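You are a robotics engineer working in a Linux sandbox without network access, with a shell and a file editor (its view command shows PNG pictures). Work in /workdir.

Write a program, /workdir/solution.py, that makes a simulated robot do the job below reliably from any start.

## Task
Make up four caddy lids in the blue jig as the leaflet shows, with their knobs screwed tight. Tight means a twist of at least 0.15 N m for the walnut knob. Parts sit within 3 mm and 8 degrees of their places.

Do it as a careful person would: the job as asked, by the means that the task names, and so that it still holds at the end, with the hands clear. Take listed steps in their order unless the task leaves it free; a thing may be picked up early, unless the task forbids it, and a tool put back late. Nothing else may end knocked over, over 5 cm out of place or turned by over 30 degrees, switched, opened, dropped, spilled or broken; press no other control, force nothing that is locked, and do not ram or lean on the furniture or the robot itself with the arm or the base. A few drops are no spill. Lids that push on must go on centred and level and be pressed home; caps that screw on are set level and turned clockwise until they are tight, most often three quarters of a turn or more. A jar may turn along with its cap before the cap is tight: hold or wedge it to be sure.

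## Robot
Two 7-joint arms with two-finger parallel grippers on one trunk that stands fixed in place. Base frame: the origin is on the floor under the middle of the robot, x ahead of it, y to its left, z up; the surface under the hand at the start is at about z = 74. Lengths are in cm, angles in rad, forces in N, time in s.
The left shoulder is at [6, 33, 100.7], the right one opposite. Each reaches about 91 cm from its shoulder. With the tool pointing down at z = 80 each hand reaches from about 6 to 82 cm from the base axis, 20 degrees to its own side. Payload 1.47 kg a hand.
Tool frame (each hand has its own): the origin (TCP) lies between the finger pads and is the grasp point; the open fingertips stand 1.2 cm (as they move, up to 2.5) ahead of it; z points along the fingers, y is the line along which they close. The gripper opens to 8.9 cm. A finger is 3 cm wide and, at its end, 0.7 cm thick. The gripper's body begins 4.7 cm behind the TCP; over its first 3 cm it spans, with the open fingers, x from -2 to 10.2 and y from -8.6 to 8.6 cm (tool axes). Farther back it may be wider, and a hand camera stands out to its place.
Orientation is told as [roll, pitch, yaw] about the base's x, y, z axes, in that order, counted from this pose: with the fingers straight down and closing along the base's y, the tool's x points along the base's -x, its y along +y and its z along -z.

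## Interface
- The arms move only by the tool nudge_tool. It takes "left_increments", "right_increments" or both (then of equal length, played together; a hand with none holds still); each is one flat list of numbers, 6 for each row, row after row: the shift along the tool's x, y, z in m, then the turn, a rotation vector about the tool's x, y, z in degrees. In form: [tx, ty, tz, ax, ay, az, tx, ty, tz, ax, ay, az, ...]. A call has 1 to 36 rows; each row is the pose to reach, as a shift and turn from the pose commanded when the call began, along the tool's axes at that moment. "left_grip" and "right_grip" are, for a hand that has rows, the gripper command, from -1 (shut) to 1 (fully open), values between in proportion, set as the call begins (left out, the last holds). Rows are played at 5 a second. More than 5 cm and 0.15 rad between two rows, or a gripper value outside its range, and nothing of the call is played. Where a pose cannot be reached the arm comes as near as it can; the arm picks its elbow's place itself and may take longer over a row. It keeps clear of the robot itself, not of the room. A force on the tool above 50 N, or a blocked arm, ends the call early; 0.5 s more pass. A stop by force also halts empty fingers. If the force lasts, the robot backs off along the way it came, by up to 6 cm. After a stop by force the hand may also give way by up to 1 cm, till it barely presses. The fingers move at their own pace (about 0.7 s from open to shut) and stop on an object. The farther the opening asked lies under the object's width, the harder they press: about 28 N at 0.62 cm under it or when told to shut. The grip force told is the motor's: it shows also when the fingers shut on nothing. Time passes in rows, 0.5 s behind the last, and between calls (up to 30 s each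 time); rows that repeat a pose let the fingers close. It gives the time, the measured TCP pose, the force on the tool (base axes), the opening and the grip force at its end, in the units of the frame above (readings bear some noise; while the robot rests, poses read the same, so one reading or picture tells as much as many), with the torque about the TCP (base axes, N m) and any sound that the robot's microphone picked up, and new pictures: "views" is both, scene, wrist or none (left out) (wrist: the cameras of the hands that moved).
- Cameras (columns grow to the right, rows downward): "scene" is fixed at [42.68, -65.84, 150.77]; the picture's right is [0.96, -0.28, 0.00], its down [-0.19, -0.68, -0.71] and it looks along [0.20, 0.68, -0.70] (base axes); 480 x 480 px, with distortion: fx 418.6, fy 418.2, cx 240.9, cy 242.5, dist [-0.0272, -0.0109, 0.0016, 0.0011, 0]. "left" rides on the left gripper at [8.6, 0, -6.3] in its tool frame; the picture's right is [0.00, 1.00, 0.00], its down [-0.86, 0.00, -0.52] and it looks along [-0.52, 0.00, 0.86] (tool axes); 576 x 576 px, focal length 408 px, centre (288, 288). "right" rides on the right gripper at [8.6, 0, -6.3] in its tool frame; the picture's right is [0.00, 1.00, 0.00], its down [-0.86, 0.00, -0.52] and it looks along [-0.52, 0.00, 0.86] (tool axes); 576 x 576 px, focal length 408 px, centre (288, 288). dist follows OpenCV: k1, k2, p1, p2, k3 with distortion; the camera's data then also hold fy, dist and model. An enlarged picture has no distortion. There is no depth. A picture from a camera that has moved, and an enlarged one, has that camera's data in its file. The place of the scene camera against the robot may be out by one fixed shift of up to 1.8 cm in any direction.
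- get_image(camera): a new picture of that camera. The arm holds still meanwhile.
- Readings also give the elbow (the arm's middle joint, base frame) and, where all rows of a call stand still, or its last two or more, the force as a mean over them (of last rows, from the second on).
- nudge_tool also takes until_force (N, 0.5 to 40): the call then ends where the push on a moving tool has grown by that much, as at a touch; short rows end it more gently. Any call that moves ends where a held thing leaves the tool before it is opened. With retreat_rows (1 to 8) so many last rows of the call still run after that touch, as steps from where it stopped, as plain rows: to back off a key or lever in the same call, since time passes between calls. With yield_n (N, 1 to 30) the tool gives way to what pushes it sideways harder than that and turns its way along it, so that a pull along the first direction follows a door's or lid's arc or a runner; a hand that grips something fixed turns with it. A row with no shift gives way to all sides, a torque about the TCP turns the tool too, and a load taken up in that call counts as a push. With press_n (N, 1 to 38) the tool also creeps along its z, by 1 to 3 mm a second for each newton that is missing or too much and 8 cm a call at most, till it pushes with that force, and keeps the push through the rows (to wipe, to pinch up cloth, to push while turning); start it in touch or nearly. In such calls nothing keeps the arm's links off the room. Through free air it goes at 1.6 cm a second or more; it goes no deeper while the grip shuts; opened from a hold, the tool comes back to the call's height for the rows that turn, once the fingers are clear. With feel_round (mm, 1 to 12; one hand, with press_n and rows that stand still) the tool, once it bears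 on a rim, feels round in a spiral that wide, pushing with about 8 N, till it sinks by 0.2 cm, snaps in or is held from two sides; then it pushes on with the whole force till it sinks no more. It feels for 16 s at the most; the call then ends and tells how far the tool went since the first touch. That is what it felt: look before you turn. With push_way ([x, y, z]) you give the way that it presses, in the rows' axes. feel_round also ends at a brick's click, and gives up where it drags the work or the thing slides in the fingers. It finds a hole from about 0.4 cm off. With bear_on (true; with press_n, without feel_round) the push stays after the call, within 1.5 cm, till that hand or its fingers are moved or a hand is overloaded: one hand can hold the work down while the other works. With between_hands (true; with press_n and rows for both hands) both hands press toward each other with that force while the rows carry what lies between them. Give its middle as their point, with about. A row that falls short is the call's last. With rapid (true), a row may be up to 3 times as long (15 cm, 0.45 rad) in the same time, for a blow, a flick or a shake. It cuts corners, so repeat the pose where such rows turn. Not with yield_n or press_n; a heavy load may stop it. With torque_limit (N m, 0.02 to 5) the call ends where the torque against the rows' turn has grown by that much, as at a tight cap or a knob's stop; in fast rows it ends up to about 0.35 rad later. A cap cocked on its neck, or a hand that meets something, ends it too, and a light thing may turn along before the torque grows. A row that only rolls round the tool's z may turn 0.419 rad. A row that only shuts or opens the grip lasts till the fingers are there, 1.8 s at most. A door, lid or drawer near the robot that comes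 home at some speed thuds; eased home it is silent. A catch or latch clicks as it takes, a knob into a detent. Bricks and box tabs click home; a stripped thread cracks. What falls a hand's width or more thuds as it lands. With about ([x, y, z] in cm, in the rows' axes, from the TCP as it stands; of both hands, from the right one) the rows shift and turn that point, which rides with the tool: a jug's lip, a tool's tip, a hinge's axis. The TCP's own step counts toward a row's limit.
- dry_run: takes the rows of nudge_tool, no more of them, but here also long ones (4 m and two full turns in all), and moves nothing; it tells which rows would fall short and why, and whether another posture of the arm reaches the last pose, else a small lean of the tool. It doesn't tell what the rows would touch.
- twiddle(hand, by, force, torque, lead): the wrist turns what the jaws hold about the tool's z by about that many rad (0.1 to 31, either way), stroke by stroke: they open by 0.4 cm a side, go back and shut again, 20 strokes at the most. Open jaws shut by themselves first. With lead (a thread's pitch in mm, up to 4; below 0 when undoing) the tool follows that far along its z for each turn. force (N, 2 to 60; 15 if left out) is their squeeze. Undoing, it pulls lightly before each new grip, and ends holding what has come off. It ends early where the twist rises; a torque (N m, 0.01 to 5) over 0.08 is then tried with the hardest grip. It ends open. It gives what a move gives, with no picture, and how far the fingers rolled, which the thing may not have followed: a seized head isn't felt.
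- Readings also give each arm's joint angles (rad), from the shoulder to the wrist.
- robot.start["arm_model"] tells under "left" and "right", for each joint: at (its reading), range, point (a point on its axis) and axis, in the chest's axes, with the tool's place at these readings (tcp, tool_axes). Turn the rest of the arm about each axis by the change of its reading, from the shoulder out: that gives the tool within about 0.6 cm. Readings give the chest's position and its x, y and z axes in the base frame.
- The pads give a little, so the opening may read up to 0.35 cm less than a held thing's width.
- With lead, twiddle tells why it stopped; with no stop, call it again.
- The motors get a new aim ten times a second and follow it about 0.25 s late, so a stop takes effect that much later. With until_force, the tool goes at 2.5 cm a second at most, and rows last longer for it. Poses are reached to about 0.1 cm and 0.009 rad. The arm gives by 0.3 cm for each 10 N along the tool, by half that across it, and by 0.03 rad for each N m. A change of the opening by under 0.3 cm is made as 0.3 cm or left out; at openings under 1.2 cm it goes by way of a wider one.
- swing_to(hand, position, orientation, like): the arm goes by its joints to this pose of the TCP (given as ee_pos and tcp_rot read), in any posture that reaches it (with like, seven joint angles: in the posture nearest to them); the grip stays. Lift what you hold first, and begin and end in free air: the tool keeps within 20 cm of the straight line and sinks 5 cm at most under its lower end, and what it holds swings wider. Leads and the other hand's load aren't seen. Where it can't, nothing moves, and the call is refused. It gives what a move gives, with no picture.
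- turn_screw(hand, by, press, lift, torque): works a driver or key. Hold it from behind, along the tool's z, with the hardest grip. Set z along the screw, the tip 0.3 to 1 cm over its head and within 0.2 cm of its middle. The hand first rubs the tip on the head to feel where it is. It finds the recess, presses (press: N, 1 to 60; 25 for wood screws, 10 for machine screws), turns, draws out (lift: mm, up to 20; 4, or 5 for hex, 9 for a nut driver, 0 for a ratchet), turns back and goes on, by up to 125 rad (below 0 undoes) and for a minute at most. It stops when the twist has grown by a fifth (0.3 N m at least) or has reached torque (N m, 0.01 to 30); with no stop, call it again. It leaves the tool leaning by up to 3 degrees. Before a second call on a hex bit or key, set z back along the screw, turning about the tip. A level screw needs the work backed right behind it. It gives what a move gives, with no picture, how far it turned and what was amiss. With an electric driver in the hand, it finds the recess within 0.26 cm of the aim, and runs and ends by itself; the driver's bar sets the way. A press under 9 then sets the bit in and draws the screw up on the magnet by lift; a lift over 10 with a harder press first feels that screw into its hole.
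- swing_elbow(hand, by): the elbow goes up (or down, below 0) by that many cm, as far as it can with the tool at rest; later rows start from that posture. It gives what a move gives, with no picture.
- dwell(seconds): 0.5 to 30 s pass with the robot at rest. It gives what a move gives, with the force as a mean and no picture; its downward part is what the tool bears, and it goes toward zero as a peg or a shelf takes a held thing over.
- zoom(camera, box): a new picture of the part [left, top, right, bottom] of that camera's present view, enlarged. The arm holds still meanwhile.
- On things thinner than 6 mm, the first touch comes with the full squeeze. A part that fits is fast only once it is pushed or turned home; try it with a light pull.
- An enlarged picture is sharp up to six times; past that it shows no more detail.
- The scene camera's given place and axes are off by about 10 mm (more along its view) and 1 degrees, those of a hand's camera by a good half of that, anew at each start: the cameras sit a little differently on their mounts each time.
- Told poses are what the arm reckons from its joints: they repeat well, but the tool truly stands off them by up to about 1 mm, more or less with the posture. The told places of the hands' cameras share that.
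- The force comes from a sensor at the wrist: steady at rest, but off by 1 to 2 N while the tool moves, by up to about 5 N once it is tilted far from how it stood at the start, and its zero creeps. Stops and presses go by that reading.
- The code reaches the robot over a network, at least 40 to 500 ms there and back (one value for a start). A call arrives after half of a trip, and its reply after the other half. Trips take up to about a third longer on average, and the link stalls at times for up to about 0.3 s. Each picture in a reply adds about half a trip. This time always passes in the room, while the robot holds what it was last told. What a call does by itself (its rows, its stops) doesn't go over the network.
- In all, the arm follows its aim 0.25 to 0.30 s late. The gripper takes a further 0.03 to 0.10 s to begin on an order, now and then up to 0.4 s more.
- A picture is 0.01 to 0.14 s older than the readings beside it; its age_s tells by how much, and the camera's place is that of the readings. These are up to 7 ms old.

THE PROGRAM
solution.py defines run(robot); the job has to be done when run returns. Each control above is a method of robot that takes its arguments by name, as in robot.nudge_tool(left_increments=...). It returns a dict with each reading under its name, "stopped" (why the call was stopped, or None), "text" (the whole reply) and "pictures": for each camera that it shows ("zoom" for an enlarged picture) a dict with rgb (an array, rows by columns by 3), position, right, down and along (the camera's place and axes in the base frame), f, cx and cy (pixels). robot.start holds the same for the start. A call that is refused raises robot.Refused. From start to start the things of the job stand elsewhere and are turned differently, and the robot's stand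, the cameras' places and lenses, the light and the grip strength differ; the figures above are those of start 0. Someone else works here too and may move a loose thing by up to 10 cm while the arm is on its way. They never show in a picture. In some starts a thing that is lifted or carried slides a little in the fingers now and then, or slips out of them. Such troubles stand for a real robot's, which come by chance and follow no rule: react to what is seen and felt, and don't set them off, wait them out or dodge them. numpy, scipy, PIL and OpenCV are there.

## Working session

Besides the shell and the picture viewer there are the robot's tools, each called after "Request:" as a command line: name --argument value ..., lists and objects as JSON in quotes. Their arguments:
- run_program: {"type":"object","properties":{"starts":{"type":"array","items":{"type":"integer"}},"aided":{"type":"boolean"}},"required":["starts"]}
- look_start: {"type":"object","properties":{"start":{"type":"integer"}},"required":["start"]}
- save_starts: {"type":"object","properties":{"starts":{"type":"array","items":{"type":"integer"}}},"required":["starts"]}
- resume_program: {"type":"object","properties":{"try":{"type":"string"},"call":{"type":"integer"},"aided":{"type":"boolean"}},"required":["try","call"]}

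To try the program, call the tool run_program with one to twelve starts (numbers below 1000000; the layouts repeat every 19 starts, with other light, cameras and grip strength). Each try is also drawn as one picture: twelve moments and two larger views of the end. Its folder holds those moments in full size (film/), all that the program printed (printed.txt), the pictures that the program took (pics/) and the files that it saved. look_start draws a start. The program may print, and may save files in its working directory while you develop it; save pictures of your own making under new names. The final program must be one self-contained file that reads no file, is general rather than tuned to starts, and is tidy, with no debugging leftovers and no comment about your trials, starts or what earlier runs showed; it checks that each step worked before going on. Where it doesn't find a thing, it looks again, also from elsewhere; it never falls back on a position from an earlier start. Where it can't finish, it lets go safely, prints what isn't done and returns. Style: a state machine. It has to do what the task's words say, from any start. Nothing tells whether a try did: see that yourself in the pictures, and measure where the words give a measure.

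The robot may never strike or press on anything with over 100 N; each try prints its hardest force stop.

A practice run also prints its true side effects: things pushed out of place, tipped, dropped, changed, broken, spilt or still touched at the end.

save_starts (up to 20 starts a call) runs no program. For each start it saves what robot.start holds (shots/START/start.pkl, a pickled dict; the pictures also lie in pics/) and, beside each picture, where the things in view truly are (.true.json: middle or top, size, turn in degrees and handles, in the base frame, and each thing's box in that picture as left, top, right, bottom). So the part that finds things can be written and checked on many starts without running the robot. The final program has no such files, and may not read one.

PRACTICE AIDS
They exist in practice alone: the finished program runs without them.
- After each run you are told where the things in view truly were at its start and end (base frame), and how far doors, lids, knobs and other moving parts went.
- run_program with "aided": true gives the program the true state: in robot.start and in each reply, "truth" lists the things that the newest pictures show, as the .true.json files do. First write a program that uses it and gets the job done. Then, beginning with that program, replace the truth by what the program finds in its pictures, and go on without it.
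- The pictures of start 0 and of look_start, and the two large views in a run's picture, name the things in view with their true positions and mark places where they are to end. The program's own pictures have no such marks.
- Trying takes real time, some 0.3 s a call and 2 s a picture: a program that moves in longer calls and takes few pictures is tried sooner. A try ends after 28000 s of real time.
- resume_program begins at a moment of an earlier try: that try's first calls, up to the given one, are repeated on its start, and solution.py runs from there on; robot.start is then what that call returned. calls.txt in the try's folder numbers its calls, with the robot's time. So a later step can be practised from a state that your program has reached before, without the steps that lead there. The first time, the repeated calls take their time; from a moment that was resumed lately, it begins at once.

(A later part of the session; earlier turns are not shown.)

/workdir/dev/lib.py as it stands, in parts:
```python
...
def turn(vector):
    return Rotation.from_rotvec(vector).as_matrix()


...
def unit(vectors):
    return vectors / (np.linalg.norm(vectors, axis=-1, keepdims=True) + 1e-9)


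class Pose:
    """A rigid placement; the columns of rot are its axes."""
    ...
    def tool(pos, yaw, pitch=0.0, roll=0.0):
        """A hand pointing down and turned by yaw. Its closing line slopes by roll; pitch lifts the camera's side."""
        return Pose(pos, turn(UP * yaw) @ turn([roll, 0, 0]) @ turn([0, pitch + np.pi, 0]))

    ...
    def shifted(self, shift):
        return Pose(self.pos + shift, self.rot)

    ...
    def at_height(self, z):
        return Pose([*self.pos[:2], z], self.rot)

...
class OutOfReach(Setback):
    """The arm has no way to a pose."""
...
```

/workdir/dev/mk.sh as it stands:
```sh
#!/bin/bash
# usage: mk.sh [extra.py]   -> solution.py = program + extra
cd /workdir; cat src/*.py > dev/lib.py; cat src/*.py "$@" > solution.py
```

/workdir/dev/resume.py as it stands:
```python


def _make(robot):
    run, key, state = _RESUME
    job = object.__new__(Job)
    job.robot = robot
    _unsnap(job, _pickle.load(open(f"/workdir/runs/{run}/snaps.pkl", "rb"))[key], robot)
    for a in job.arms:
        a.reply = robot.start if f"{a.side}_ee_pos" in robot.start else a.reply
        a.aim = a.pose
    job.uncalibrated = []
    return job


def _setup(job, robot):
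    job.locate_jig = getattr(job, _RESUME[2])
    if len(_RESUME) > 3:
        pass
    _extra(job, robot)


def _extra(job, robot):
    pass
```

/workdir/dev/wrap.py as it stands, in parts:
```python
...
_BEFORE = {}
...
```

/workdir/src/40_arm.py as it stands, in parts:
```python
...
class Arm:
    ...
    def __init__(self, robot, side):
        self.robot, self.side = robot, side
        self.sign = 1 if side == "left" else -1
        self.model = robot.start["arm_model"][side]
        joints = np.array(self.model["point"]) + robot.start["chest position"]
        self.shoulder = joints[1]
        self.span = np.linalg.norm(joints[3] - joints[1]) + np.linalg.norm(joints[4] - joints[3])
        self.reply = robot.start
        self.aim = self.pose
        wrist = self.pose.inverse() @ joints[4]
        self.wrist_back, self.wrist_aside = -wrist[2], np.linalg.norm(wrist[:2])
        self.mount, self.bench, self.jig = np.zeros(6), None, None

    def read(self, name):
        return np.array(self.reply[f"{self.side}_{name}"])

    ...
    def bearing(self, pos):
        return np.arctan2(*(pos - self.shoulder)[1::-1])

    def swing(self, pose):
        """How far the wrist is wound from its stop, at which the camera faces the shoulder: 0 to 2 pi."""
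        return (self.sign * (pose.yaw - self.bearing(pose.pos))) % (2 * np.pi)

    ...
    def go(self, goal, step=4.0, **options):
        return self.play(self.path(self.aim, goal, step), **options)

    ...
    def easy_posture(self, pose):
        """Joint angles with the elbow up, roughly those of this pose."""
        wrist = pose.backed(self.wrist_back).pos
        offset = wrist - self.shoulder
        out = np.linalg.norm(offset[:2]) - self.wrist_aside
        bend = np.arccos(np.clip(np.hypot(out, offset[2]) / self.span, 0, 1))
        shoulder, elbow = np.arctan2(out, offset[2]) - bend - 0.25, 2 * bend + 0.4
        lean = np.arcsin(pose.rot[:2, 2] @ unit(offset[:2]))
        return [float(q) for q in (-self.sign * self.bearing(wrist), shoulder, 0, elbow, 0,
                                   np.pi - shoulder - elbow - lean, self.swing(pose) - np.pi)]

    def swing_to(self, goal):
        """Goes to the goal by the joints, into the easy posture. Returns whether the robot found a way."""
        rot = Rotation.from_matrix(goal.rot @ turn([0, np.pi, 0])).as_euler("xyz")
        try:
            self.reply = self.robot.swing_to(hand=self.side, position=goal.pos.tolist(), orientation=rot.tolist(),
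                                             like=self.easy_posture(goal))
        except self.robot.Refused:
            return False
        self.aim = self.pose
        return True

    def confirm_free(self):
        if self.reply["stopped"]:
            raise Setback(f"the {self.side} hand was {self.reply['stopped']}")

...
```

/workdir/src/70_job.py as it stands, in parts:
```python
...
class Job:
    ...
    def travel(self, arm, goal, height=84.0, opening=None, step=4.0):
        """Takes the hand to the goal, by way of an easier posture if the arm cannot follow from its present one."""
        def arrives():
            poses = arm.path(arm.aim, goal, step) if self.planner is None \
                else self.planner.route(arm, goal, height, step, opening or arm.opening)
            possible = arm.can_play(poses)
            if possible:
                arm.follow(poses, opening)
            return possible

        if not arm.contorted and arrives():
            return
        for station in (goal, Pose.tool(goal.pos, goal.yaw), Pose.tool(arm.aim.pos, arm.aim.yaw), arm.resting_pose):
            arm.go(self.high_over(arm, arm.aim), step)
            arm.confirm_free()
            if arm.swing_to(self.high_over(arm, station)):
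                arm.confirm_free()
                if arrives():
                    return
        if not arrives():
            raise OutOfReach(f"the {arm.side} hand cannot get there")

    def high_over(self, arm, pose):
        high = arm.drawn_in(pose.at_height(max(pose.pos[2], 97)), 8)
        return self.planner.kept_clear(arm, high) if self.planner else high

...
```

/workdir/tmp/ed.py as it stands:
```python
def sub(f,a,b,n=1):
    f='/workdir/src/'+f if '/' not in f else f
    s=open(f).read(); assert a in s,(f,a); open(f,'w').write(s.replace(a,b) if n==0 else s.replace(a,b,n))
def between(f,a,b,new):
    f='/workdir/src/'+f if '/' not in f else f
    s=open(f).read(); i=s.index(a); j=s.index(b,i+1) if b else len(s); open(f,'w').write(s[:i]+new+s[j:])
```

```bash
cd /workdir && cat > tmp/e.py <<'E'
from ed import *
A='40_arm.py'
between(A,'    def swing_to','    def confirm_free','''    def pose_at(self, angles):
        """The tool's pose at these joint angles."""
        model = self.model
        pose = Pose(model["tcp"], np.transpose(model["tool_axes"]))
        for at, point, axis, angle in list(zip(model["at"], model["point"], model["axis"], angles))[::-1]:
            rot = turn(unit(np.array(axis)) * (angle - at))
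            pose = Pose(point - rot @ point, rot) @ pose
        return pose.shifted(self.chest)

    def swing_to(self, goal, like):
        """Goes to the goal by the joints. Returns whether the robot found a way."""
        rot = Rotation.from_matrix(goal.rot @ turn([0, np.pi, 0])).as_euler("xyz")
        try:
            self.reply = self.robot.swing_to(hand=self.side, position=goal.pos.tolist(), orientation=rot.tolist(),
                                             like=like.tolist())
        except self.robot.Refused:
            return False
        self.aim = self.pose
        self.confirm_free()
        return True

    def unwind(self, goal):
        """Swings into the easy posture at the goal, in stages if there is no way at once. Returns whether it did."""
        easy = self.easy_posture(goal)
        if self.swing_to(goal, easy):
            return True
        for angles in np.linspace(self.read("joint angles"), easy, 6)[1:-1]:
            stage = self.pose_at(angles)
            self.swing_to(stage.at_height(max(stage.pos[2], goal.pos[2])), angles)
        return self.swing_to(goal, easy)

''')
sub(A,'''        return [float(q) for q in (-self.sign * self.bearing(wrist), shoulder, 0, elbow, 0,
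                                   np.pi - shoulder - elbow - lean, self.swing(pose) - np.pi)]''',
'''        return np.array([-self.sign * self.bearing(wrist), shoulder, 0, elbow, 0, np.pi - shoulder - elbow - lean,
                         self.swing(pose) - np.pi])''')
sub(A,'''        self.model = robot.start["arm_model"][side]
        joints = np.array(self.model["point"]) + robot.start["chest position"]
''','''        self.model, self.chest = robot.start["arm_model"][side], np.array(robot.start["chest position"])
        joints = self.model["point"] + self.chest
''')
between('70_job.py','        for station in (goal,','    def high_over','''        for station in (goal, Pose.tool(goal.pos, goal.yaw)):
            arm.go(self.high_over(arm, arm.aim), step)
            arm.confirm_free()
            arm.unwind(self.high_over(arm, station))
            if arrives():
                return
        raise OutOfReach(f"the {arm.side} hand cannot get there")

''')
sub(A,'''        """Swings into the easy posture at the goal, in stages if there is no way at once. Returns whether it did."""
        easy = self.easy_posture(goal)
        if self.swing_to(goal, easy):
            return True
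        for angles in np.linspace(self.read("joint angles"), easy, 6)[1:-1]:
            stage = self.pose_at(angles)
            self.swing_to(stage.at_height(max(stage.pos[2], goal.pos[2])), angles)
        return self.swing_to(goal, easy)
''','''        """Swings into the easy posture at the goal, in stages if the robot finds no way there at once."""
        easy = self.easy_posture(goal)
        if not self.swing_to(goal, easy):
            for angles in np.linspace(self.read("joint angles"), easy, 6)[1:-1]:
                stage = self.pose_at(angles)
                self.swing_to(stage.at_height(max(stage.pos[2], goal.pos[2])), angles)
            self.swing_to(goal, easy)
''')
sub('/workdir/dev/resume.py','        a.aim = a.pose\n','        a.aim = a.pose\n        a.chest = np.array(a.reply["chest position"])\n')
E
PYTHONPATH=tmp:$PYTHONPATH python tmp/e.py
cat > tmp/r.py <<'E'
_RESUME = ("013_start16", (647, "recover"), "carry")
def _extra(job, robot):
    def stop(job):
        if sum(job.bench.stacks) >= 9: job.fruitless = 99
    _BEFORE["choose"] = stop
E
dev/mk.sh dev/wrap.py dev/resume.py tmp/r.py && python -c "import solution" && echo ok
```

```text
ok
```

Request:
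resume_program --try "013_start16" --call 643

```text
start 16: the program ran to its end; ended at 998 s after 47 calls; force stops 0; side effects: none; picture: runs/017_start16/film.png
truly, at the start (base frame, cm): lid core middle [54.3, 24.0, 75.8], turned -99.0 degrees; lid seal middle [70.3, 35.7, 75.7], turned -104.0 degrees; bamboo top middle [69.6, -27.4, 74.6], turned -65.0 degrees; lid core middle [73.0, 50.2, 75.8], turned -160.0 degrees; lid seal middle [68.1, 27.0, 75.7], turned -104.0 degrees; bamboo top middle [66.8, -18.3, 74.6], turned -13.0 degrees; lid core middle [55.1, 50.8, 75.8], turned -140.0 degrees; lid seal middle [78.0, 33.8, 75.7], turned -104.0 degrees; bamboo top middle [56.9, -14.3, 74.6], turned 121.0 degrees; lid core middle [49.5, 37.3, 75.8], turned 146.0 degrees; lid seal middle [75.8, 25.0, 75.7], turned -104.0 degrees; bamboo top middle [84.9, -32.6, 74.6], turned -19.0 degrees; walnut knob middle [54.0, 16.9, 75.3], turned 25.0 degrees; walnut knob middle [46.7, -27.7, 75.3], turned 107.0 degrees; walnut knob middle [58.4, -22.8, 75.3], turned -32.0 degrees; walnut knob middle [75.6, -11.6, 75.3], turned 83.0 degrees
truly, at the end (base frame, cm): lid core middle [72.8, 1.2, 76.6], turned 0.0 degrees; lid seal middle [63.2, 1.1, 76.4], turned -90.0 degrees; bamboo top middle [69.6, -27.4, 74.6], turned -65.0 degrees; lid core middle [63.2, 10.8, 76.6], turned -179.0 degrees; bamboo top middle [66.8, -18.3, 74.6], turned -13.0 degrees; lid core middle [72.8, 10.8, 76.6], turned 180.0 degrees; lid seal middle [72.8, 10.8, 76.4], turned -90.0 degrees; bamboo top middle [63.2, 10.8, 77.3], turned 91.0 degrees; lid core middle [63.2, 1.2, 76.6], turned -180.0 degrees; lid seal middle [72.8, 1.1, 76.4], turned -90.0 degrees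; bamboo top middle [84.9, -32.6, 74.6], turned -19.0 degrees; walnut knob middle [54.0, 16.9, 75.3], turned 25.0 degrees; walnut knob middle [46.7, -27.7, 75.3], turned 107.0 degrees; walnut knob middle [58.4, -22.8, 75.3], turned -32.0 degrees; walnut knob middle [75.6, -11.6, 75.3], turned 83.0 degrees
Not done: top of lid 1, knob of lid 1, top of lid 2, knob of lid 2, knob of lid 3, top of lid 4, knob of lid 4
sim 998 s, real 103 s, 47 calls, dir/runs/017_start16
```

```bash
cd /workdir && dev/mk.sh dev/wrap.py && python -c "import solution" && awk 'length>120{print FILENAME": "FNR": "length}' src/*.py; df -h /workdir | tail -1; du -sh runs
```

```text
/dev/vda        252G  4.4G   77G   6% /
2.9G	runs
```

Request:
run_program --starts '[1000,1001,1002,1003,1004,1005,1006,1007,1011,1015,1017,1018]'

```text
start 1000: the program ran to its end; ended at 1238 s after 616 calls; force stops 0; side effects: none; picture: runs/018_start1000/film.png
truly, at the start (base frame, cm): lid core middle [38.8, -14.6, 75.8], turned 130.0 degrees; lid seal middle [58.5, 18.0, 75.7], turned -71.0 degrees; bamboo top middle [40.4, -46.3, 74.6], turned 117.0 degrees; lid core middle [72.2, -6.4, 75.8], turned 127.0 degrees; lid seal middle [61.4, 9.5, 75.7], turned -71.0 degrees; bamboo top middle [64.7, -52.3, 74.6], turned -81.0 degrees; lid core middle [44.5, 3.2, 75.8], turned 91.0 degrees; lid seal middle [66.0, 20.6, 75.7], turned -71.0 degrees; bamboo top middle [63.0, -33.4, 74.6], turned -40.0 degrees; lid core middle [57.6, 34.5, 75.8], turned 173.0 degrees; lid seal middle [69.0, 12.1, 75.7], turned -71.0 degrees; bamboo top middle [51.2, -34.7, 74.6], turned 56.0 degrees; walnut knob middle [59.8, -62.2, 75.3], turned 118.0 degrees; walnut knob middle [45.8,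 -10.1, 75.3], turned -69.0 degrees; walnut knob middle [44.8, -22.4, 75.3], turned 113.0 degrees; walnut knob middle [42.4, -31.7, 75.3], turned 12.0 degrees
truly, at the end (base frame, cm): lid core middle [62.8, -9.2, 76.6], turned 90.0 degrees; lid seal middle [53.2, -18.8, 76.4], turned -91.0 degrees; bamboo top middle [53.2, -9.2, 77.3], turned 88.0 degrees; lid core middle [62.8, -18.8, 76.6], turned 89.0 degrees; lid seal middle [62.8, -18.8, 76.4], turned -92.0 degrees; bamboo top middle [53.2, -18.8, 77.3], turned -92.0 degrees; lid core middle [53.2, -9.2, 76.6], turned 89.0 degrees; lid seal middle [62.7, -9.2, 76.4], turned -91.0 degrees; bamboo top middle [62.8, -18.8, 77.3], turned -2.0 degrees; lid core middle [53.2, -18.8, 76.6], turned -91.0 degrees; lid seal middle [53.2, -9.2, 76.4], turned -92.0 degrees; bamboo top middle [62.7, -9.2, 77.3], turned 89.0 degrees; walnut knob middle [53.2, -18.8, 79.2], turned -81.0 degrees; walnut knob middle [53.2, -9.2, 79.2], turned 80.0 degrees; walnut knob middle [62.8, -18.8, 79.2], turned -87.0 degrees; walnut knob middle [62.8, -9.2, 79.2], turned 165.0 degrees
carry: the left hand was stopped in row 11 (left hand): the held thing left the tool; the commanded pose is now the measured one
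carry: the right hand was stopped in row 5 (right hand): the held thing left the tool; the commanded pose is now the measured one
All four lids are made up and tight.
The knob of lid 1 bore 0.192 N m.
The knob of lid 2 bore 0.201 N m.
The knob of lid 3 bore 0.213 N m.
The knob of lid 4 bore 0.208 N m.
sim 1238 s, real 1455 s, 616 calls, r/runs/018_start1000

start 1001: the program ran to its end; ended at 1046 s after 545 calls; force stops 1, the hardest at 54 N; side effects: none; picture: runs/018_start1001/film.png
truly, at the start (base frame, cm): lid core middle [55.2, 17.3, 75.8], turned -63.0 degrees; lid seal middle [67.1, 27.5, 75.7], turned -107.0 degrees; bamboo top middle [47.0, -22.8, 74.6], turned -151.0 degrees; lid core middle [51.6, 28.2, 75.8], turned -43.0 degrees; lid seal middle [64.5, 18.9, 75.7], turned -107.0 degrees; bamboo top middle [75.5, -6.7, 74.6], turned 8.0 degrees; lid core middle [47.8, 4.7, 75.8], turned 161.0 degrees; lid seal middle [74.8, 25.3, 75.7], turned -107.0 degrees; bamboo top middle [45.8, -5.2, 74.6], turned 85.0 degrees; lid core middle [47.9, 48.2, 75.8], turned 1.0 degrees; lid seal middle [72.2, 16.6, 75.7], turned -107.0 degrees; bamboo top middle [67.1, -25.7, 74.6], turned -131.0 degrees; walnut knob middle [75.5, -14.7, 75.3], turned -106.0 degrees; walnut knob middle [54.2, -39.0, 75.3], turned 12.0 degrees; walnut knob middle [49.6, -35.2, 75.3], turned -8.0 degrees; walnut knob middle [68.8, -33.5, 75.3], turned -140.0 degrees
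truly, at the end (base frame, cm): lid core middle [58.2, -8.8, 76.6], turned -90.0 degrees; lid seal middle [67.9, 0.9, 76.4], turned -90.0 degrees; lid core middle [58.2, 0.8, 76.6], turned -1.0 degrees; lid seal middle [58.2, -8.9, 76.4], turned -91.0 degrees; bamboo top middle [67.8, 0.8, 77.3], turned -1.0 degrees; lid core middle [67.8, -8.8, 76.6], turned 180.0 degrees; lid seal middle [58.2, 0.8, 76.4], turned -92.0 degrees; bamboo top middle [67.9, -8.8, 77.3], turned 88.0 degrees; lid core middle [67.8, 0.9, 76.6], turned 0.0 degrees; lid seal middle [67.8, -8.8, 76.4], turned -92.0 degrees; bamboo top middle [58.2, -8.9, 77.3], turned -91.0 degrees; walnut knob middle [67.8, -8.8, 79.2], turned 57.0 degrees
insert: the top is not in the right hand
All four lids are made up and tight.
The knob of lid 1 bore 0.198 N m.
The knob of lid 2 bore 0.222 N m.
The knob of lid 3 bore 0.212 N m.
The knob of lid 4 bore 0.215 N m.
sim 1046 s, real 1316 s, 545 calls, r/runs/018_start1001

start 1002: the program ran to its end; ended at 1027 s after 557 calls; force stops 0; side effects: none; picture: runs/018_start1002/film.png
truly, at the start (base frame, cm): lid core middle [64.2, 32.7, 75.8], turned 88.0 degrees; lid seal middle [51.0, 23.3, 75.7], turned -93.0 degrees; bamboo top middle [40.8, -40.6, 74.6], turned -176.0 degrees; lid core middle [37.4, 20.2, 75.8], turned 132.0 degrees; lid seal middle [50.6, 14.3, 75.7], turned -93.0 degrees; bamboo top middle [45.5, -29.7, 74.6], turned -100.0 degrees; lid core middle [36.0, 0.3, 75.8], turned 28.0 degrees; lid seal middle [59.0, 22.9, 75.7], turned -93.0 degrees; bamboo top middle [55.3, -36.4, 74.6], turned -70.0 degrees; lid core middle [35.5, 28.5, 75.8], turned -104.0 degrees; lid seal middle [58.6, 13.9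, 75.7], turned -93.0 degrees; bamboo top middle [37.4, -14.4, 74.6], turned 29.0 degrees; walnut knob middle [74.0, -46.9, 75.3], turned -86.0 degrees; walnut knob middle [63.2, -5.1, 75.3], turned -93.0 degrees; walnut knob middle [31.1, -39.4, 75.3], turned -132.0 degrees; walnut knob middle [60.0, -29.6, 75.3], turned 74.0 degrees
truly, at the end (base frame, cm): lid core middle [57.8, -13.8, 76.6], turned 89.0 degrees; lid seal middle [48.2, -13.9, 76.4], turned -90.0 degrees; bamboo top middle [57.8, -4.2, 77.3], turned 178.0 degrees; lid core middle [57.8, -4.2, 76.6], turned 89.0 degrees; lid seal middle [48.2, -4.2, 76.4], turned -92.0 degrees; bamboo top middle [57.8, -13.9, 77.3], turned -92.0 degrees; lid core middle [48.2, -13.9, 76.6], turned 0.0 degrees; lid seal middle [57.8, -4.2, 76.4], turned -92.0 degrees; bamboo top middle [48.2, -4.2, 77.3], turned -92.0 degrees; lid core middle [48.2, -4.2, 76.6], turned -91.0 degrees; lid seal middle [57.8, -13.8, 76.4], turned -91.0 degrees; bamboo top middle [48.2, -13.9, 77.3], turned -1.0 degrees; walnut knob middle [48.2, -13.9, 79.2], turned 72.0 degrees; walnut knob middle [48.2, -4.2, 79.2], turned 92.0 degrees; walnut knob middle [57.8, -4.2, 79.2], turned 27.0 degrees; walnut knob middle [57.8, -13.8, 79.2], turned -129.0 degrees
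All four lids are made up and tight.
The knob of lid 1 bore 0.225 N m.
The knob of lid 2 bore 0.201 N m.
The knob of lid 3 bore 0.210 N m.
The knob of lid 4 bore 0.216 N m.
sim 1026 s, real 1270 s, 557 calls, r/runs/018_start1002

start 1003: the program ran to its end; ended at 955 s after 485 calls; force stops 0; side effects: none; picture: runs/018_start1003/film.png
truly, at the start (base frame, cm): lid core middle [46.8, 4.4, 75.8], turned 127.0 degrees; lid seal middle [59.5, 29.2, 75.7], turned -94.0 degrees; bamboo top middle [76.9, 11.5, 74.6], turned -95.0 degrees; lid core middle [44.3, 14.9, 75.8], turned -134.0 degrees; lid seal middle [58.9, 20.2, 75.7], turned -94.0 degrees; bamboo top middle [55.4, -32.3, 74.6], turned -149.0 degrees; lid core middle [47.0, 24.3, 75.8], turned 175.0 degrees; lid seal middle [67.5, 28.7, 75.7], turned -94.0 degrees; bamboo top middle [77.4, -10.5, 74.6], turned 148.0 degrees; lid core middle [56.2, 40.6, 75.8], turned -79.0 degrees; lid seal middle [66.9, 19.7, 75.7], turned -94.0 degrees; bamboo top middle [80.9, -31.1, 74.6], turned 63.0 degrees; walnut knob middle [49.0, -14.1, 75.3], turned -46.0 degrees; walnut knob middle [65.5, -25.8, 75.3], turned -133.0 degrees; walnut knob middle [59.4, -21.3, 75.3], turned 52.0 degrees; walnut knob middle [48.3, -2.2, 75.3], turned 173.0 degrees
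truly, at the end (base frame, cm): lid core middle [67.8, -3.8, 76.6], turned 89.0 degrees; bamboo top middle [67.8, 5.8, 77.3], turned -92.0 degrees; lid core middle [58.2, 5.8, 76.6], turned -91.0 degrees; bamboo top middle [58.2, -3.9, 77.3], turned 179.0 degrees; lid core middle [58.2, -3.9, 76.6], turned -180.0 degrees; bamboo top middle [67.8, -3.8, 77.3], turned 177.0 degrees; bamboo top middle [58.2, 5.8, 77.3], turned 88.0 degrees; walnut knob middle [67.8, -3.8, 79.2], turned 120.0 degrees; walnut knob middle [58.2, -3.9, 79.2], turned 35.0 degrees; walnut knob middle [58.2, 5.8, 79.2], turned 164.0 degrees; walnut knob middle [67.8, 5.8, 79.2], turned -28.0 degrees
All four lids are made up and tight.
The knob of lid 1 bore 0.217 N m.
The knob of lid 2 bore 0.194 N m.
The knob of lid 3 bore 0.196 N m.
The knob of lid 4 bore 0.198 N m.
sim 955 s, real 1134 s, 485 calls, r/runs/018_start1003

start 1004: the program ran to its end; ended at 1197 s after 552 calls; force stops 0; side effects: none; picture: runs/018_start1004/film.png
truly, at the start (base frame, cm): lid core middle [54.3, 24.0, 75.8], turned -99.0 degrees; lid seal middle [70.3, 35.7, 75.7], turned -104.0 degrees; bamboo top middle [69.6, -27.5, 74.6], turned -65.0 degrees; lid core middle [73.0, 50.2, 75.8], turned -160.0 degrees; lid seal middle [68.1, 26.9, 75.7], turned -104.0 degrees; bamboo top middle [66.8, -18.3, 74.6], turned -13.0 degrees; lid core middle [55.2, 50.8, 75.8], turned -140.0 degrees; lid seal middle [78.0, 33.7, 75.7], turned -104.0 degrees; bamboo top middle [56.9, -14.3, 74.6], turned 121.0 degrees; lid core middle [49.5, 37.3, 75.8], turned 146.0 degrees; lid seal middle [75.8, 25.0, 75.7], turned -104.0 degrees; bamboo top middle [84.9, -32.6, 74.6], turned -19.0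 degrees; walnut knob middle [54.0, 16.9, 75.3], turned 25.0 degrees; walnut knob middle [58.4, -22.8, 75.3], turned -32.0 degrees; walnut knob middle [75.6, -11.6, 75.3], turned 83.0 degrees; seal board middle [73.1, 30.3, 74.7], turned -104.0 degrees
truly, at the end (base frame, cm): lid core middle [72.8, 1.2, 76.6], turned -90.0 degrees; bamboo top middle [63.2, 10.8, 77.3], turned -90.0 degrees; lid core middle [72.8, 10.8, 76.6], turned 180.0 degrees; lid seal middle [63.3, 1.2, 76.4], turned -91.0 degrees; bamboo top middle [63.2, 1.2, 77.3], turned -1.0 degrees; lid core middle [63.2, 10.8, 76.6], turned -179.0 degrees; lid seal middle [72.8, 10.8, 76.4], turned -91.0 degrees; bamboo top middle [72.8, 10.7, 77.3], turned 89.0 degrees; lid core middle [63.2, 1.2, 76.6], turned 180.0 degrees; lid seal middle [72.8, 1.1, 76.4], turned -91.0 degrees; bamboo top middle [72.8, 1.2, 77.3], turned -2.0 degrees; walnut knob middle [72.8, 10.8, 79.2], turned 173.0 degrees; walnut knob middle [63.2, 1.2, 79.2], turned -90.0 degrees; walnut knob middle [63.2, 10.8, 79.2], turned 129.0 degrees; walnut knob middle [72.8, 1.2, 79.2], turned -112.0 degrees
All four lids are made up and tight.
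The knob of lid 1 bore 0.198 N m.
The knob of lid 2 bore 0.210 N m.
The knob of lid 3 bore 0.199 N m.
The knob of lid 4 bore 0.209 N m.
sim 1197 s, real 1409 s, 552 calls, r/runs/018_start1004

start 1005: the program ran to its end; ended at 1176 s after 563 calls; force stops 0; side effects: none; picture: runs/018_start1005/film.png
truly, at the start (base frame, cm): lid core middle [52.8, 24.6, 75.8], turned -168.0 degrees; lid seal middle [63.6, 30.1, 75.7], turned -84.0 degrees; bamboo top middle [54.8, -27.7, 74.6], turned -64.0 degrees; lid core middle [48.3, 36.8, 75.8], turned 117.0 degrees; lid seal middle [64.6, 21.2, 75.7], turned -84.0 degrees; bamboo top middle [44.7, -40.8, 74.6], turned 33.0 degrees; lid core middle [74.5, 41.3, 75.8], turned 20.0 degrees; lid seal middle [71.6, 31.0, 75.7], turned -84.0 degrees; bamboo top middle [44.9, 2.8, 74.6], turned 79.0 degrees; lid core middle [51.5, 49.9, 75.8], turned -103.0 degrees; lid seal middle [72.6, 22.1, 75.7], turned -84.0 degrees; bamboo top middle [77.4, -20.5, 74.6], turned 3.0 degrees; walnut knob middle [76.6, 8.7, 75.3], turned 161.0 degrees; walnut knob middle [63.2, -17.4, 75.3], turned -143.0 degrees; walnut knob middle [66.1, -33.7, 75.3], turned 168.0 degrees; walnut knob middle [63.8, -23.6, 75.3], turned 110.0 degrees
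truly, at the end (base frame, cm): lid core middle [67.8, 5.8, 76.6], turned 179.0 degrees; bamboo top middle [58.2, 5.8, 77.3], turned -92.0 degrees; lid core middle [58.2, 5.8, 76.6], turned 90.0 degrees; lid seal middle [67.8, 5.8, 76.4], turned -92.0 degrees; bamboo top middle [58.2, -3.8, 77.3], turned -3.0 degrees; lid core middle [67.8, -3.7, 76.6], turned 0.0 degrees; bamboo top middle [67.8, 5.8, 77.3], turned 88.0 degrees; lid core middle [58.2, -3.8, 76.6], turned -91.0 degrees; lid seal middle [67.8, -3.7, 76.4], turned 179.0 degrees; bamboo top middle [67.8, -3.7, 77.3], turned -1.0 degrees; walnut knob middle [67.8, 5.8, 79.2], turned 25.0 degrees; walnut knob middle [58.2, 5.8, 79.2], turned 17.0 degrees; walnut knob middle [58.2, -3.8, 79.2], turned -37.0 degrees; walnut knob middle [67.8, -3.8, 79.2], turned -91.0 degrees
carry: the left hand was stopped in row 14 (left hand): the held thing left the tool; the commanded pose is now the measured one
carry: the left hand was stopped in row 13 (left hand): the held thing left the tool; the commanded pose is now the measured one
take: the knob is not in the right hand
All four lids are made up and tight.
The knob of lid 1 bore 0.202 N m.
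The knob of lid 2 bore 0.192 N m.
The knob of lid 3 bore 0.202 N m.
The knob of lid 4 bore 0.202 N m.
sim 1176 s, real 1416 s, 563 calls, r/runs/018_start1005

start 1006: the program ran to its end; ended at 2231 s after 1240 calls; force stops 1, the hardest at 50 N; side effects: none; picture: runs/018_start1006/film.png
truly, at the start (base frame, cm): lid core middle [37.4, 17.1, 75.8], turned -62.0 degrees; lid seal middle [49.5, 18.2, 75.7], turned -77.0 degrees; bamboo top middle [43.0, -41.1, 74.6], turned 71.0 degrees; lid core middle [71.0, -11.5, 75.8], turned 69.0 degrees; lid seal middle [51.5, 9.4, 75.7], turned -77.0 degrees; bamboo top middle [48.5, -55.6, 74.6], turned -18.0 degrees; lid core middle [43.5, 31.1, 75.8], turned 19.0 degrees; lid seal middle [57.3, 20.0, 75.7], turned -77.0 degrees; bamboo top middle [63.4, -35.4, 74.6], turned 116.0 degrees; lid core middle [59.2, 39.0, 75.8], turned 92.0 degrees; lid seal middle [59.3, 11.2, 75.7], turned -77.0 degrees; bamboo top middle [55.3, -44.7, 74.6], turned -69.0 degrees; walnut knob middle [36.9, -14.0, 75.3], turned -20.0 degrees; walnut knob middle [73.8, -49.0, 75.3], turned -127.0 degrees; walnut knob middle [72.2, -21.6, 75.3], turned -28.0 degrees; walnut knob middle [48.0, -25.1, 75.3], turned -121.0 degrees
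truly, at the end (base frame, cm): bamboo top middle [57.4, -20.6, 75.4], turned 23.0 degrees; lid seal middle [57.2, -8.6, 77.6], turned 145.0 degrees; bamboo top middle [45.6, -22.4, 74.6], turned -51.0 degrees; lid seal middle [51.9, -24.1, 74.2], turned -125.0 degrees; bamboo top middle [62.7, -13.8, 77.3], turned 88.0 degrees; lid core middle [53.2, -13.8, 76.6], turned 89.0 degrees; bamboo top middle [62.8, -4.2, 77.3], turned -92.0 degrees; walnut knob middle [62.8, -13.8, 79.2], turned 147.0 degrees; walnut knob middle [62.8, -4.2, 79.2], turned 34.0 degrees; walnut knob middle [53.2, -13.8, 79.2], turned -126.0 degrees; walnut knob middle [48.3, -26.4, 75.3], turned -109.0 degrees; tea brick middle [54.0, 78.0, 74.9], turned -89.0 degrees
take: the fingers met something on their way down to the top
retry: the knob does not go in
carry: the right hand was stopped in row 6 (right hand): the force on the tool passed its limit at 50 N (the readings are from after the stop); the commanded pose is now the measured one
retry: the knob does not go in
retry: the knob does not go in
take: the fingers met something on their way down to the knob
retry: the knob does not go in
take: the fingers met something on their way down to the knob
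take: the fingers met something on their way down to the knob
take: the fingers met something on their way down to the knob
Not done: knob of lid 3
The knob of lid 1 bore 0.194 N m.
The knob of lid 2 bore 0.191 N m.
The knob of lid 4 bore 0.226 N m.
sim 2231 s, real 2282 s, 1240 calls, r/runs/018_start1006

start 1007: the program ran to its end; ended at 1127 s after 607 calls; force stops 0; side effects: none; picture: runs/018_start1007/film.png
truly, at the start (base frame, cm): lid core middle [52.9, 22.2, 75.8], turned -176.0 degrees; lid seal middle [75.1, 33.7, 75.7], turned -90.0 degrees; bamboo top middle [59.4, -38.1, 74.6], turned 140.0 degrees; lid core middle [54.7, 44.0, 75.8], turned 1.0 degrees; lid seal middle [75.1, 24.7, 75.7], turned -90.0 degrees; bamboo top middle [52.8, -17.7, 74.6], turned -12.0 degrees; lid core middle [60.2, 29.9, 75.8], turned -149.0 degrees; lid seal middle [83.1, 33.7, 75.7], turned -90.0 degrees; bamboo top middle [83.0, -2.9, 74.6], turned 124.0 degrees; lid core middle [61.7, 51.7, 75.8], turned 14.0 degrees; lid seal middle [83.1, 24.7, 75.7], turned -90.0 degrees; bamboo top middle [61.2, -18.2, 74.6], turned -87.0 degrees; walnut knob middle [54.9, -4.4, 75.3], turned -82.0 degrees; walnut knob middle [55.9, -9.9, 75.3], turned 105.0 degrees; walnut knob middle [92.6, -22.8, 75.3], turned -7.0 degrees; walnut knob middle [65.1, -10.1, 75.3], turned -163.0 degrees
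truly, at the end (base frame, cm): lid core middle [63.2, 10.8, 76.6], turned -180.0 degrees; lid seal middle [63.1, 10.8, 76.4], turned -91.0 degrees; bamboo top middle [63.2, 1.2, 77.3], turned 179.0 degrees; lid core middle [72.8, 10.8, 76.6], turned -1.0 degrees; lid seal middle [63.3, 1.2, 76.4], turned -91.0 degrees; bamboo top middle [72.8, 10.8, 77.3], turned -2.0 degrees; lid core middle [63.2, 1.2, 76.6], turned 180.0 degrees; lid seal middle [72.8, 10.8, 76.4], turned -92.0 degrees; bamboo top middle [72.9, 1.2, 77.3], turned 88.0 degrees; lid core middle [72.8, 1.2, 76.6], turned 0.0 degrees; lid seal middle [72.8, 1.1, 76.4], turned -91.0 degrees; bamboo top middle [63.1, 10.7, 77.3], turned -91.0 degrees; walnut knob middle [72.8, 10.8, 79.2], turned 81.0 degrees; walnut knob middle [63.2, 10.8, 79.2], turned -111.0 degrees; walnut knob middle [72.8, 1.2, 79.2], turned 164.0 degrees; walnut knob middle [63.2, 1.2, 79.2], turned 3.0 degrees
take: the knob is not in the right hand
All four lids are made up and tight.
The knob of lid 1 bore 0.210 N m.
The knob of lid 2 bore 0.193 N m.
The knob of lid 3 bore 0.205 N m.
The knob of lid 4 bore 0.199 N m.
sim 1127 s, real 1397 s, 607 calls, r/runs/018_start1007

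start 1011: the program ran to its end; ended at 1166 s after 659 calls; force stops 0; side effects: none; picture: runs/018_start1011/film.png
truly, at the start (base frame, cm): lid core middle [37.7, 26.1, 75.8], turned -20.0 degrees; lid seal middle [54.2, 34.9, 75.7], turned -96.0 degrees; bamboo top middle [51.6, -12.3, 74.6], turned -83.0 degrees; lid core middle [73.6, 13.6, 75.8], turned -152.0 degrees; lid seal middle [53.3, 25.9, 75.7], turned -96.0 degrees; bamboo top middle [43.2, 3.2, 74.6], turned -171.0 degrees; lid core middle [72.7, 26.8, 75.8], turned 83.0 degrees; lid seal middle [62.1, 34.1, 75.7], turned -96.0 degrees; bamboo top middle [40.3, -10.0, 74.6], turned -38.0 degrees; lid core middle [53.4, 44.4, 75.8], turned 162.0 degrees; lid seal middle [61.2, 25.1, 75.7], turned -96.0 degrees; bamboo top middle [64.1, -16.1, 74.6], turned 103.0 degrees; walnut knob middle [70.3, 2.4, 75.3], turned 59.0 degrees; walnut knob middle [74.3, -18.0, 75.3], turned -179.0 degrees; walnut knob middle [45.1, 10.4, 75.3], turned 16.0 degrees; walnut knob middle [53.3, -32.0, 75.3], turned -83.0 degrees
truly, at the end (base frame, cm): lid core middle [62.8, 1.2, 76.6], turned 0.0 degrees; bamboo top middle [70.1, -17.0, 76.5], turned -104.0 degrees; lid core middle [62.8, 10.8, 76.6], turned 180.0 degrees; bamboo top middle [62.9, 10.8, 77.3], turned 180.0 degrees; lid core middle [70.1, -17.0, 75.8], turned 76.0 degrees; bamboo top middle [62.8, 1.3, 77.3], turned -2.0 degrees; lid core middle [53.2, 10.8, 76.6], turned 179.0 degrees; bamboo top middle [53.2, 10.8, 77.3], turned 89.0 degrees; walnut knob middle [70.3, 2.4, 75.3], turned 59.0 degrees; walnut knob middle [70.1, -17.0, 78.9], turned 56.0 degrees; walnut knob middle [45.1, 10.4, 75.3], turned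 16.0 degrees; walnut knob middle [62.8, 1.2, 79.2], turned 83.0 degrees; seal board middle [57.7, 30.0, 74.7], turned -96.0 degrees
carry: the right hand was stopped in row 5 (right hand): the held thing left the tool; the commanded pose is now the measured one
carry: the left hand was stopped in row 18 (left hand): the held thing left the tool; the commanded pose is now the measured one
screw: the knob is not in the right hand
put_down: the place on the table is taken
put_down: the place on the table is taken
put_down: the place on the table is taken
put_down: the place on the table is taken
put_down: the place on the table is taken
put_down: the place on the table is taken
put_down: the place on the table is taken
put_down: the place on the table is taken
put_down: the place on the table is taken
put_down: the place on the table is taken
put_down: the place on the table is taken
put_down: the place on the table is taken
put_down: the place on the table is taken
put_down: the place on the table is taken
put_down: the place on the table is taken
put_down: the place on the table is taken
put_down: the place on the table is taken
put_down: the place on the table is taken
put_down: the place on the table is taken
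put_down: the place on the table is taken
put_down: the place on the table is taken
put_down: the place on the table is taken
put_down: the place on the table is taken
put_down: the place on the table is taken
put_down: the place on the table is taken
Not done: knob of lid 1, knob of lid 3, knob of lid 4
The knob of lid 2 bore 0.202 N m.
sim 1165 s, real 1545 s, 659 calls, r/runs/018_start1011

start 1015: the program ran to its end; ended at 991 s after 488 calls; force stops 0; side effects: none; picture: runs/018_start1015/film.png
truly, at the start (base frame, cm): lid core middle [43.6, 17.3, 75.8], turned -21.0 degrees; lid seal middle [57.9, 30.4, 75.7], turned -79.0 degrees; bamboo top middle [48.2, -22.4, 74.6], turned -19.0 degrees; lid core middle [40.1, 9.8, 75.8], turned 140.0 degrees; lid seal middle [59.6, 21.6, 75.7], turned -79.0 degrees; bamboo top middle [46.1, -32.1, 74.6], turned 67.0 degrees; lid core middle [45.3, 32.0, 75.8], turned 120.0 degrees; lid seal middle [65.8, 31.9, 75.7], turned -79.0 degrees; bamboo top middle [69.9, -13.4, 74.6], turned 20.0 degrees; lid core middle [50.0, 46.0, 75.8], turned -116.0 degrees; lid seal middle [67.5, 23.1, 75.7], turned -79.0 degrees; bamboo top middle [58.6, -26.5, 74.6], turned -160.0 degrees; walnut knob middle [75.5, -28.1, 75.3], turned -126.0 degrees; walnut knob middle [43.1, 1.7, 75.3], turned -154.0 degrees; walnut knob middle [55.1, -16.8, 75.3], turned 120.0 degrees; walnut knob middle [72.5, -23.1, 75.3], turned -166.0 degrees
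truly, at the end (base frame, cm): lid core middle [62.8, -3.8, 76.6], turned 0.0 degrees; bamboo top middle [53.2, -3.8, 77.3], turned -2.0 degrees; lid core middle [62.8, 5.8, 76.6], turned 179.0 degrees; lid seal middle [53.3, 5.8, 76.4], turned -91.0 degrees; bamboo top middle [62.8, -3.8, 77.3], turned 89.0 degrees; lid core middle [53.2, 5.8, 76.6], turned 90.0 degrees; bamboo top middle [62.8, 5.8, 77.3], turned -2.0 degrees; lid core middle [53.2, -3.8, 76.6], turned -91.0 degrees; bamboo top middle [53.2, 5.8, 77.3], turned 179.0 degrees; walnut knob middle [53.2, -3.8, 79.2], turned 43.0 degrees; walnut knob middle [62.8, 5.8, 79.2], turned 4.0 degrees; walnut knob middle [62.8, -3.8, 79.2], turned -82.0 degrees; walnut knob middle [53.2, 5.8, 79.2], turned -4.0 degrees; seal board middle [62.7, 26.8, 74.7], turned -79.0 degrees
All four lids are made up and tight.
The knob of lid 1 bore 0.205 N m.
The knob of lid 2 bore 0.205 N m.
The knob of lid 3 bore 0.207 N m.
The knob of lid 4 bore 0.199 N m.
sim 990 s, real 1213 s, 488 calls, r/runs/018_start1015

start 1017: the program ran to its end; ended at 916 s after 522 calls; force stops 0; side effects: none; picture: runs/018_start1017/film.png
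truly, at the start (base frame, cm): lid core middle [47.8, -1.1, 75.8], turned -97.0 degrees; lid seal middle [61.7, 28.0, 75.7], turned -80.0 degrees; bamboo top middle [58.0, -17.6, 74.6], turned -179.0 degrees; lid core middle [78.3, 1.0, 75.8], turned 88.0 degrees; lid seal middle [63.2, 19.2, 75.7], turned -80.0 degrees; bamboo top middle [46.1, -24.9, 74.6], turned 98.0 degrees; lid core middle [80.2, 17.0, 75.8], turned -66.0 degrees; lid seal middle [69.5, 29.4, 75.7], turned -80.0 degrees; bamboo top middle [79.4, -8.0, 74.6], turned -167.0 degrees; lid core middle [52.7, 25.0, 75.8], turned 4.0 degrees; lid seal middle [71.1, 20.6, 75.7], turned -80.0 degrees; bamboo top middle [66.9, -26.0, 74.6], turned -37.0 degrees; walnut knob middle [48.7, -16.0, 75.3], turned 136.0 degrees; walnut knob middle [49.3, -9.7, 75.3], turned -108.0 degrees; walnut knob middle [59.8, -30.8, 75.3], turned -111.0 degrees; walnut knob middle [56.5, -38.8, 75.3], turned -176.0 degrees
truly, at the end (base frame, cm): lid core middle [67.8, -3.9, 76.6], turned -90.0 degrees; lid seal middle [58.2, 5.8, 76.4], turned -91.0 degrees; bamboo top middle [58.3, -3.9, 77.3], turned 179.0 degrees; bamboo top middle [67.8, -3.9, 77.3], turned 89.0 degrees; lid core middle [58.2, -3.8, 76.6], turned -90.0 degrees; bamboo top middle [67.8, 5.8, 77.3], turned -92.0 degrees; lid core middle [58.2, 5.8, 76.6], turned 0.0 degrees; bamboo top middle [58.1, 5.9, 77.3], turned -1.0 degrees; walnut knob middle [67.8, -3.9, 79.2], turned -63.0 degrees; walnut knob middle [67.8, 5.8, 79.2], turned 52.0 degrees; walnut knob middle [58.2, -3.8, 79.2], turned 48.0 degrees; walnut knob middle [58.2, 5.8, 79.2], turned -13.0 degrees
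carry: the top is not in the right hand
All four lids are made up and tight.
The knob of lid 1 bore 0.207 N m.
The knob of lid 2 bore 0.212 N m.
The knob of lid 3 bore 0.210 N m.
The knob of lid 4 bore 0.203 N m.
sim 916 s, real 1115 s, 522 calls, r/runs/018_start1017

start 1018: the program ran to its end; ended at 1033 s after 580 calls; force stops 0; side effects: none; picture: runs/018_start1018/film.png
truly, at the start (base frame, cm): lid core middle [42.2, -2.8, 75.8], turned -96.0 degrees; lid seal middle [61.5, 13.6, 75.7], turned -98.0 degrees; bamboo top middle [53.2, -44.7, 74.6], turned -176.0 degrees; lid core middle [51.0, 23.0, 75.8], turned -130.0 degrees; lid seal middle [60.2, 4.6, 75.7], turned -98.0 degrees; bamboo top middle [55.7, -35.9, 74.6], turned -159.0 degrees; lid core middle [51.2, 13.5, 75.8], turned 166.0 degrees; lid seal middle [69.4, 12.4, 75.7], turned -98.0 degrees; bamboo top middle [73.3, -50.9, 74.6], turned 57.0 degrees; lid core middle [69.7, 28.3, 75.8], turned 125.0 degrees; lid seal middle [68.1, 3.5, 75.7], turned -98.0 degrees; bamboo top middle [61.1, -57.7, 74.6], turned -2.0 degrees; walnut knob middle [75.9, -15.0, 75.3], turned -37.0 degrees; walnut knob middle [41.4, -10.6, 75.3], turned 141.0 degrees; walnut knob middle [43.6, -21.7, 75.3], turned 61.0 degrees; walnut knob middle [46.5, -49.1, 75.3], turned -118.0 degrees
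truly, at the end (base frame, cm): lid core middle [62.8, -9.2, 76.6], turned -91.0 degrees; lid seal middle [53.2, -18.8, 76.4], turned -92.0 degrees; bamboo top middle [62.8, -9.2, 77.3], turned 179.0 degrees; lid core middle [53.2, -9.2, 76.6], turned -91.0 degrees; lid seal middle [62.8, -18.8, 76.4], turned -90.0 degrees; bamboo top middle [62.8, -18.9, 77.3], turned 178.0 degrees; lid core middle [62.8, -18.9, 76.6], turned 180.0 degrees; lid seal middle [62.8, -9.2, 76.4], turned -92.0 degrees; bamboo top middle [53.2, -18.8, 77.3], turned 88.0 degrees; lid core middle [53.2, -18.8, 76.6], turned 89.0 degrees; lid seal middle [53.2, -9.2, 76.4], turned -92.0 degrees; bamboo top middle [53.2, -9.2, 77.3], turned -2.0 degrees; walnut knob middle [62.8, -18.9, 79.2], turned 128.0 degrees; walnut knob middle [53.2, -18.8, 79.2], turned -63.0 degrees; walnut knob middle [62.8, -9.2, 79.2], turned -136.0 degrees; walnut knob middle [53.2, -9.2, 79.2], turned 43.0 degrees
All four lids are made up and tight.
The knob of lid 1 bore 0.204 N m.
The knob of lid 2 bore 0.195 N m.
The knob of lid 3 bore 0.197 N m.
The knob of lid 4 bore 0.215 N m.
sim 1033 s, real 1284 s, 580 calls, r/runs/018_start1018
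```

```bash
cd /workdir && grep -B22 -A14 "screw the knob is not" runs/018_start1011/trace.txt | cut -c1-170
```

```text
           find_astray at [ 46.5 -18.4  75.5] -> [ 46.4  -16.91  75.26] tilt 88 merit 1.13
   718 #381-393 inspect [3, 4, 3, 3] [0, 0, 0, 3] leads [] 
   718 #393-393 choose knob ASTRAY [ 46.4  -16.91  75.26] right cost 6.9 pitch 0 swing 288>218 pocket None cpu 6
   736 #393-398 approach [ 46.4  -16.91  75.26] 
   742 #398-401 take w 2.55 f 27.7 held [-1.3   0.03  2.76] 
   749 #401-404 carry  
           find_held knob [-0.05 -0.04  0.01] [-0.26  0.01  0.  ] 0.98
   760 #404-410 put_down  
           find_astray at [ 51.6 -27.4  75.5] -> [ 51.65 -27.45  74.03] tilt 2 merit 1.04
   776 #410-424 inspect [3, 4, 3, 3] [0, 0, 0, 3] leads [] 
   776 #424-424 choose knob [ 51.66 -27.42  74.  ] right cost 0.0 pitch 0 swing 37>51 pocket 3 
   787 #424-427 approach [ 51.65 -27.39  74.03] 
   793 #427-430 take w 2.55 f 27.9 held [0.   0.   2.98] 
   799 #430-433 carry  
           find_held knob [-0.14  0.06 -0.  ] [0.16 0.05 0.  ] 0.77
           find_seated top [ 0.16 -0.06 -0.06] [-0.06  0.06 -0.05] 0.95
   799 #433-434 align w 2.55 seat [ 0.16 -0.06 -0.06] 
   803 #434-436 insert h 0.18 off [-0.03  0.04] F [-0.1 -0.5  0.3] 
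           find_rise 0.66
   818 #436-443 start_thread  
   852 #443-455 screw  
   869 #455-472 tighten {1: 0.202} 
   !! screw the knob is not in the right hand
   875 #472-475 screw  
   879 #475-477 recover  
           find_astray at [50.1  3.8 79.5] -> [50.24  3.66 79.05] tilt 1 merit 1.04
           find_astray at [53.4  5.  74.5] -> [50.18  3.5  78.5 ] tilt 10 merit 0.00
           find_astray at [49.5  0.5 74.5] -> [50.22  3.63 78.22] tilt 13 merit 0.00
   892 #477-489 inspect [3, 4, 3, 3] [0, 0, 0, 3] leads [] cpu 9
   892 #489-489 choose knob ASTRAY [50.24  3.66 79.05] left cost 0.5 pitch 0 swing 138>146 pocket None cpu 6
   916 #489-493 approach [50.24  3.66 79.05] 
   922 #493-496 take w 2.55 f 28.0 held [0.04 0.   2.79] 
   925 #496-499 carry  
           find_held knob [0.02 0.07 0.04] [-0.26 -0.15  0.  ] 0.86
   !! put_down the place on the table is taken
   929 #499-502 put_down  
   929 #502-502 recover  
```

```bash
cd /workdir && grep -B8 -A12 "insert the top is not" runs/018_start1001/trace.txt | cut -c1-170; grep -n -m1 -B14 -A14 '!!' runs/018_start1006/trace.txt | cut -c1-170
```

```text
   345 #197-200 release  
   345 #200-200 choose top [ 47.05 -22.85  73.95] right cost 0.1 pitch 0 swing 165>205 pocket 3 
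   351 #200-203 approach [ 47.02 -22.88  73.89] 
   356 #203-206 take w 5.61 f 27.2 held [0.   0.   2.52] 
   360 #206-209 carry  
           find_held top [0.05 0.02 0.08] [-0.06 -0.34 -0.13] 0.96
           find_seated seal [ 0.09 -0.07  0.02] [-0.07  0.03  0.2 ] 1.00
   360 #209-210 align w 5.61 seat [ 0.09 -0.07  0.02] 
   !! insert the top is not in the right hand
   382 #210-213 insert h -0.10 off [-0.04  0.48] F [0.6 0.3 0. ] 
   386 #213-215 recover  
           find_astray at [56.7 -8.5 77.5] -> [56.94 -8.26 77.41] tilt 30 merit 1.38
   398 #215-227 inspect [2, 3, 2, 2] [0, 0, 3, 3] leads [] cpu 7
   398 #227-227 choose top ASTRAY [56.94 -8.26 77.41] right cost 4.1 pitch 0 swing 205>211 pocket None 
   412 #227-229 approach [56.94 -8.26 77.41] 
   417 #229-232 take w 5.61 f 28.1 held [-0.01  0.05  2.16] 
   421 #232-235 carry  
           find_held top [ 0.04  0.04 -0.02] [-0.31 -1.01 -0.13] 1.00
   431 #235-241 put_down  
           find_astray at [46.2 -7.6 74.5] -> [46.18 -7.62 74.02] tilt 0 merit 1.46
   443 #241-253 inspect [2, 3, 2, 2] [0, 0, 3, 3] leads [] cpu 6
78-           find_seated seal [-0.16  0.04  0.12] [-0.38  0.23 -0.16] 0.97
79-   296 #174-177 release  
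80-   296 #177-177 choose top [ 48.48 -55.58  73.97] right cost 0.0 pitch 0 swing 259>292 pocket 3 
81-   312 #177-185 approach [ 48.55 -55.58  73.91] 
82-   318 #185-188 take w 5.6 f 23.8 held [0.   0.   2.53] 
83-   323 #188-191 carry  
84-           find_held top [-0.05  0.03  0.  ] [ 0.22 -0.22 -0.33] 0.98
85-           find_seated seal [ 0.04 -0.08  0.01] [ 0.04 -0.06  0.15] 0.57
86-   323 #191-192 align w 5.6 seat [ 0.04 -0.08  0.01] 
87-   331 #192-194 insert h -0.15 off [0.06 0.06] F [-0.1  0.1  0.3] 
88-           find_seated top [ 0.01 -0.07 -0.09] [-0.31  0.4  -0.02] 0.96
89-   334 #194-197 release  
90-   334 #197-197 choose top [ 42.94 -41.    73.97] right cost 0.1 pitch 0 swing 277>297 pocket 0 
91-   338 #197-200 approach [ 42.99 -40.97  73.9 ] 
92:   !! take the fingers met something on their way down to the top
93-   343 #200-202 take w 7.23 f 0.2 held None 
94-   346 #202-204 recover  
95-           find_astray at [ 41.1 -35.8  74.5] -> [ 41.08 -35.85  74.04] tilt 1 merit 1.46
96-   358 #204-216 inspect [2, 2, 2, 3] [0, 0, 3, 3] leads [] cpu 7
97-   358 #216-216 choose top [ 41.15 -35.85  73.86] right cost 0.0 pitch 0 swing 191>211 pocket 2 
98-   370 #216-219 approach [ 41.06 -35.81  73.91] 
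99-   376 #219-222 take w 5.6 f 23.9 held [0.   0.   2.42] 
100-   381 #222-225 carry  
101-           find_held top [ 0.06 -0.05  0.08] [ 0.09 -0.1   0.01] 0.98
102-           find_seated seal [ 0.08 -0.04  0.03] [-0.05  0.    0.07] 1.00
103-   381 #225-226 align w 5.6 seat [ 0.08 -0.04  0.03] 
104-   388 #226-228 insert h -0.06 off [-0.07 -0.02] F [-0.5  0.   0.4] 
105-           find_seated top [ 0.01  0.06 -0.13] [0.26 0.22 0.04] 0.91
106-   392 #228-231 release  
```

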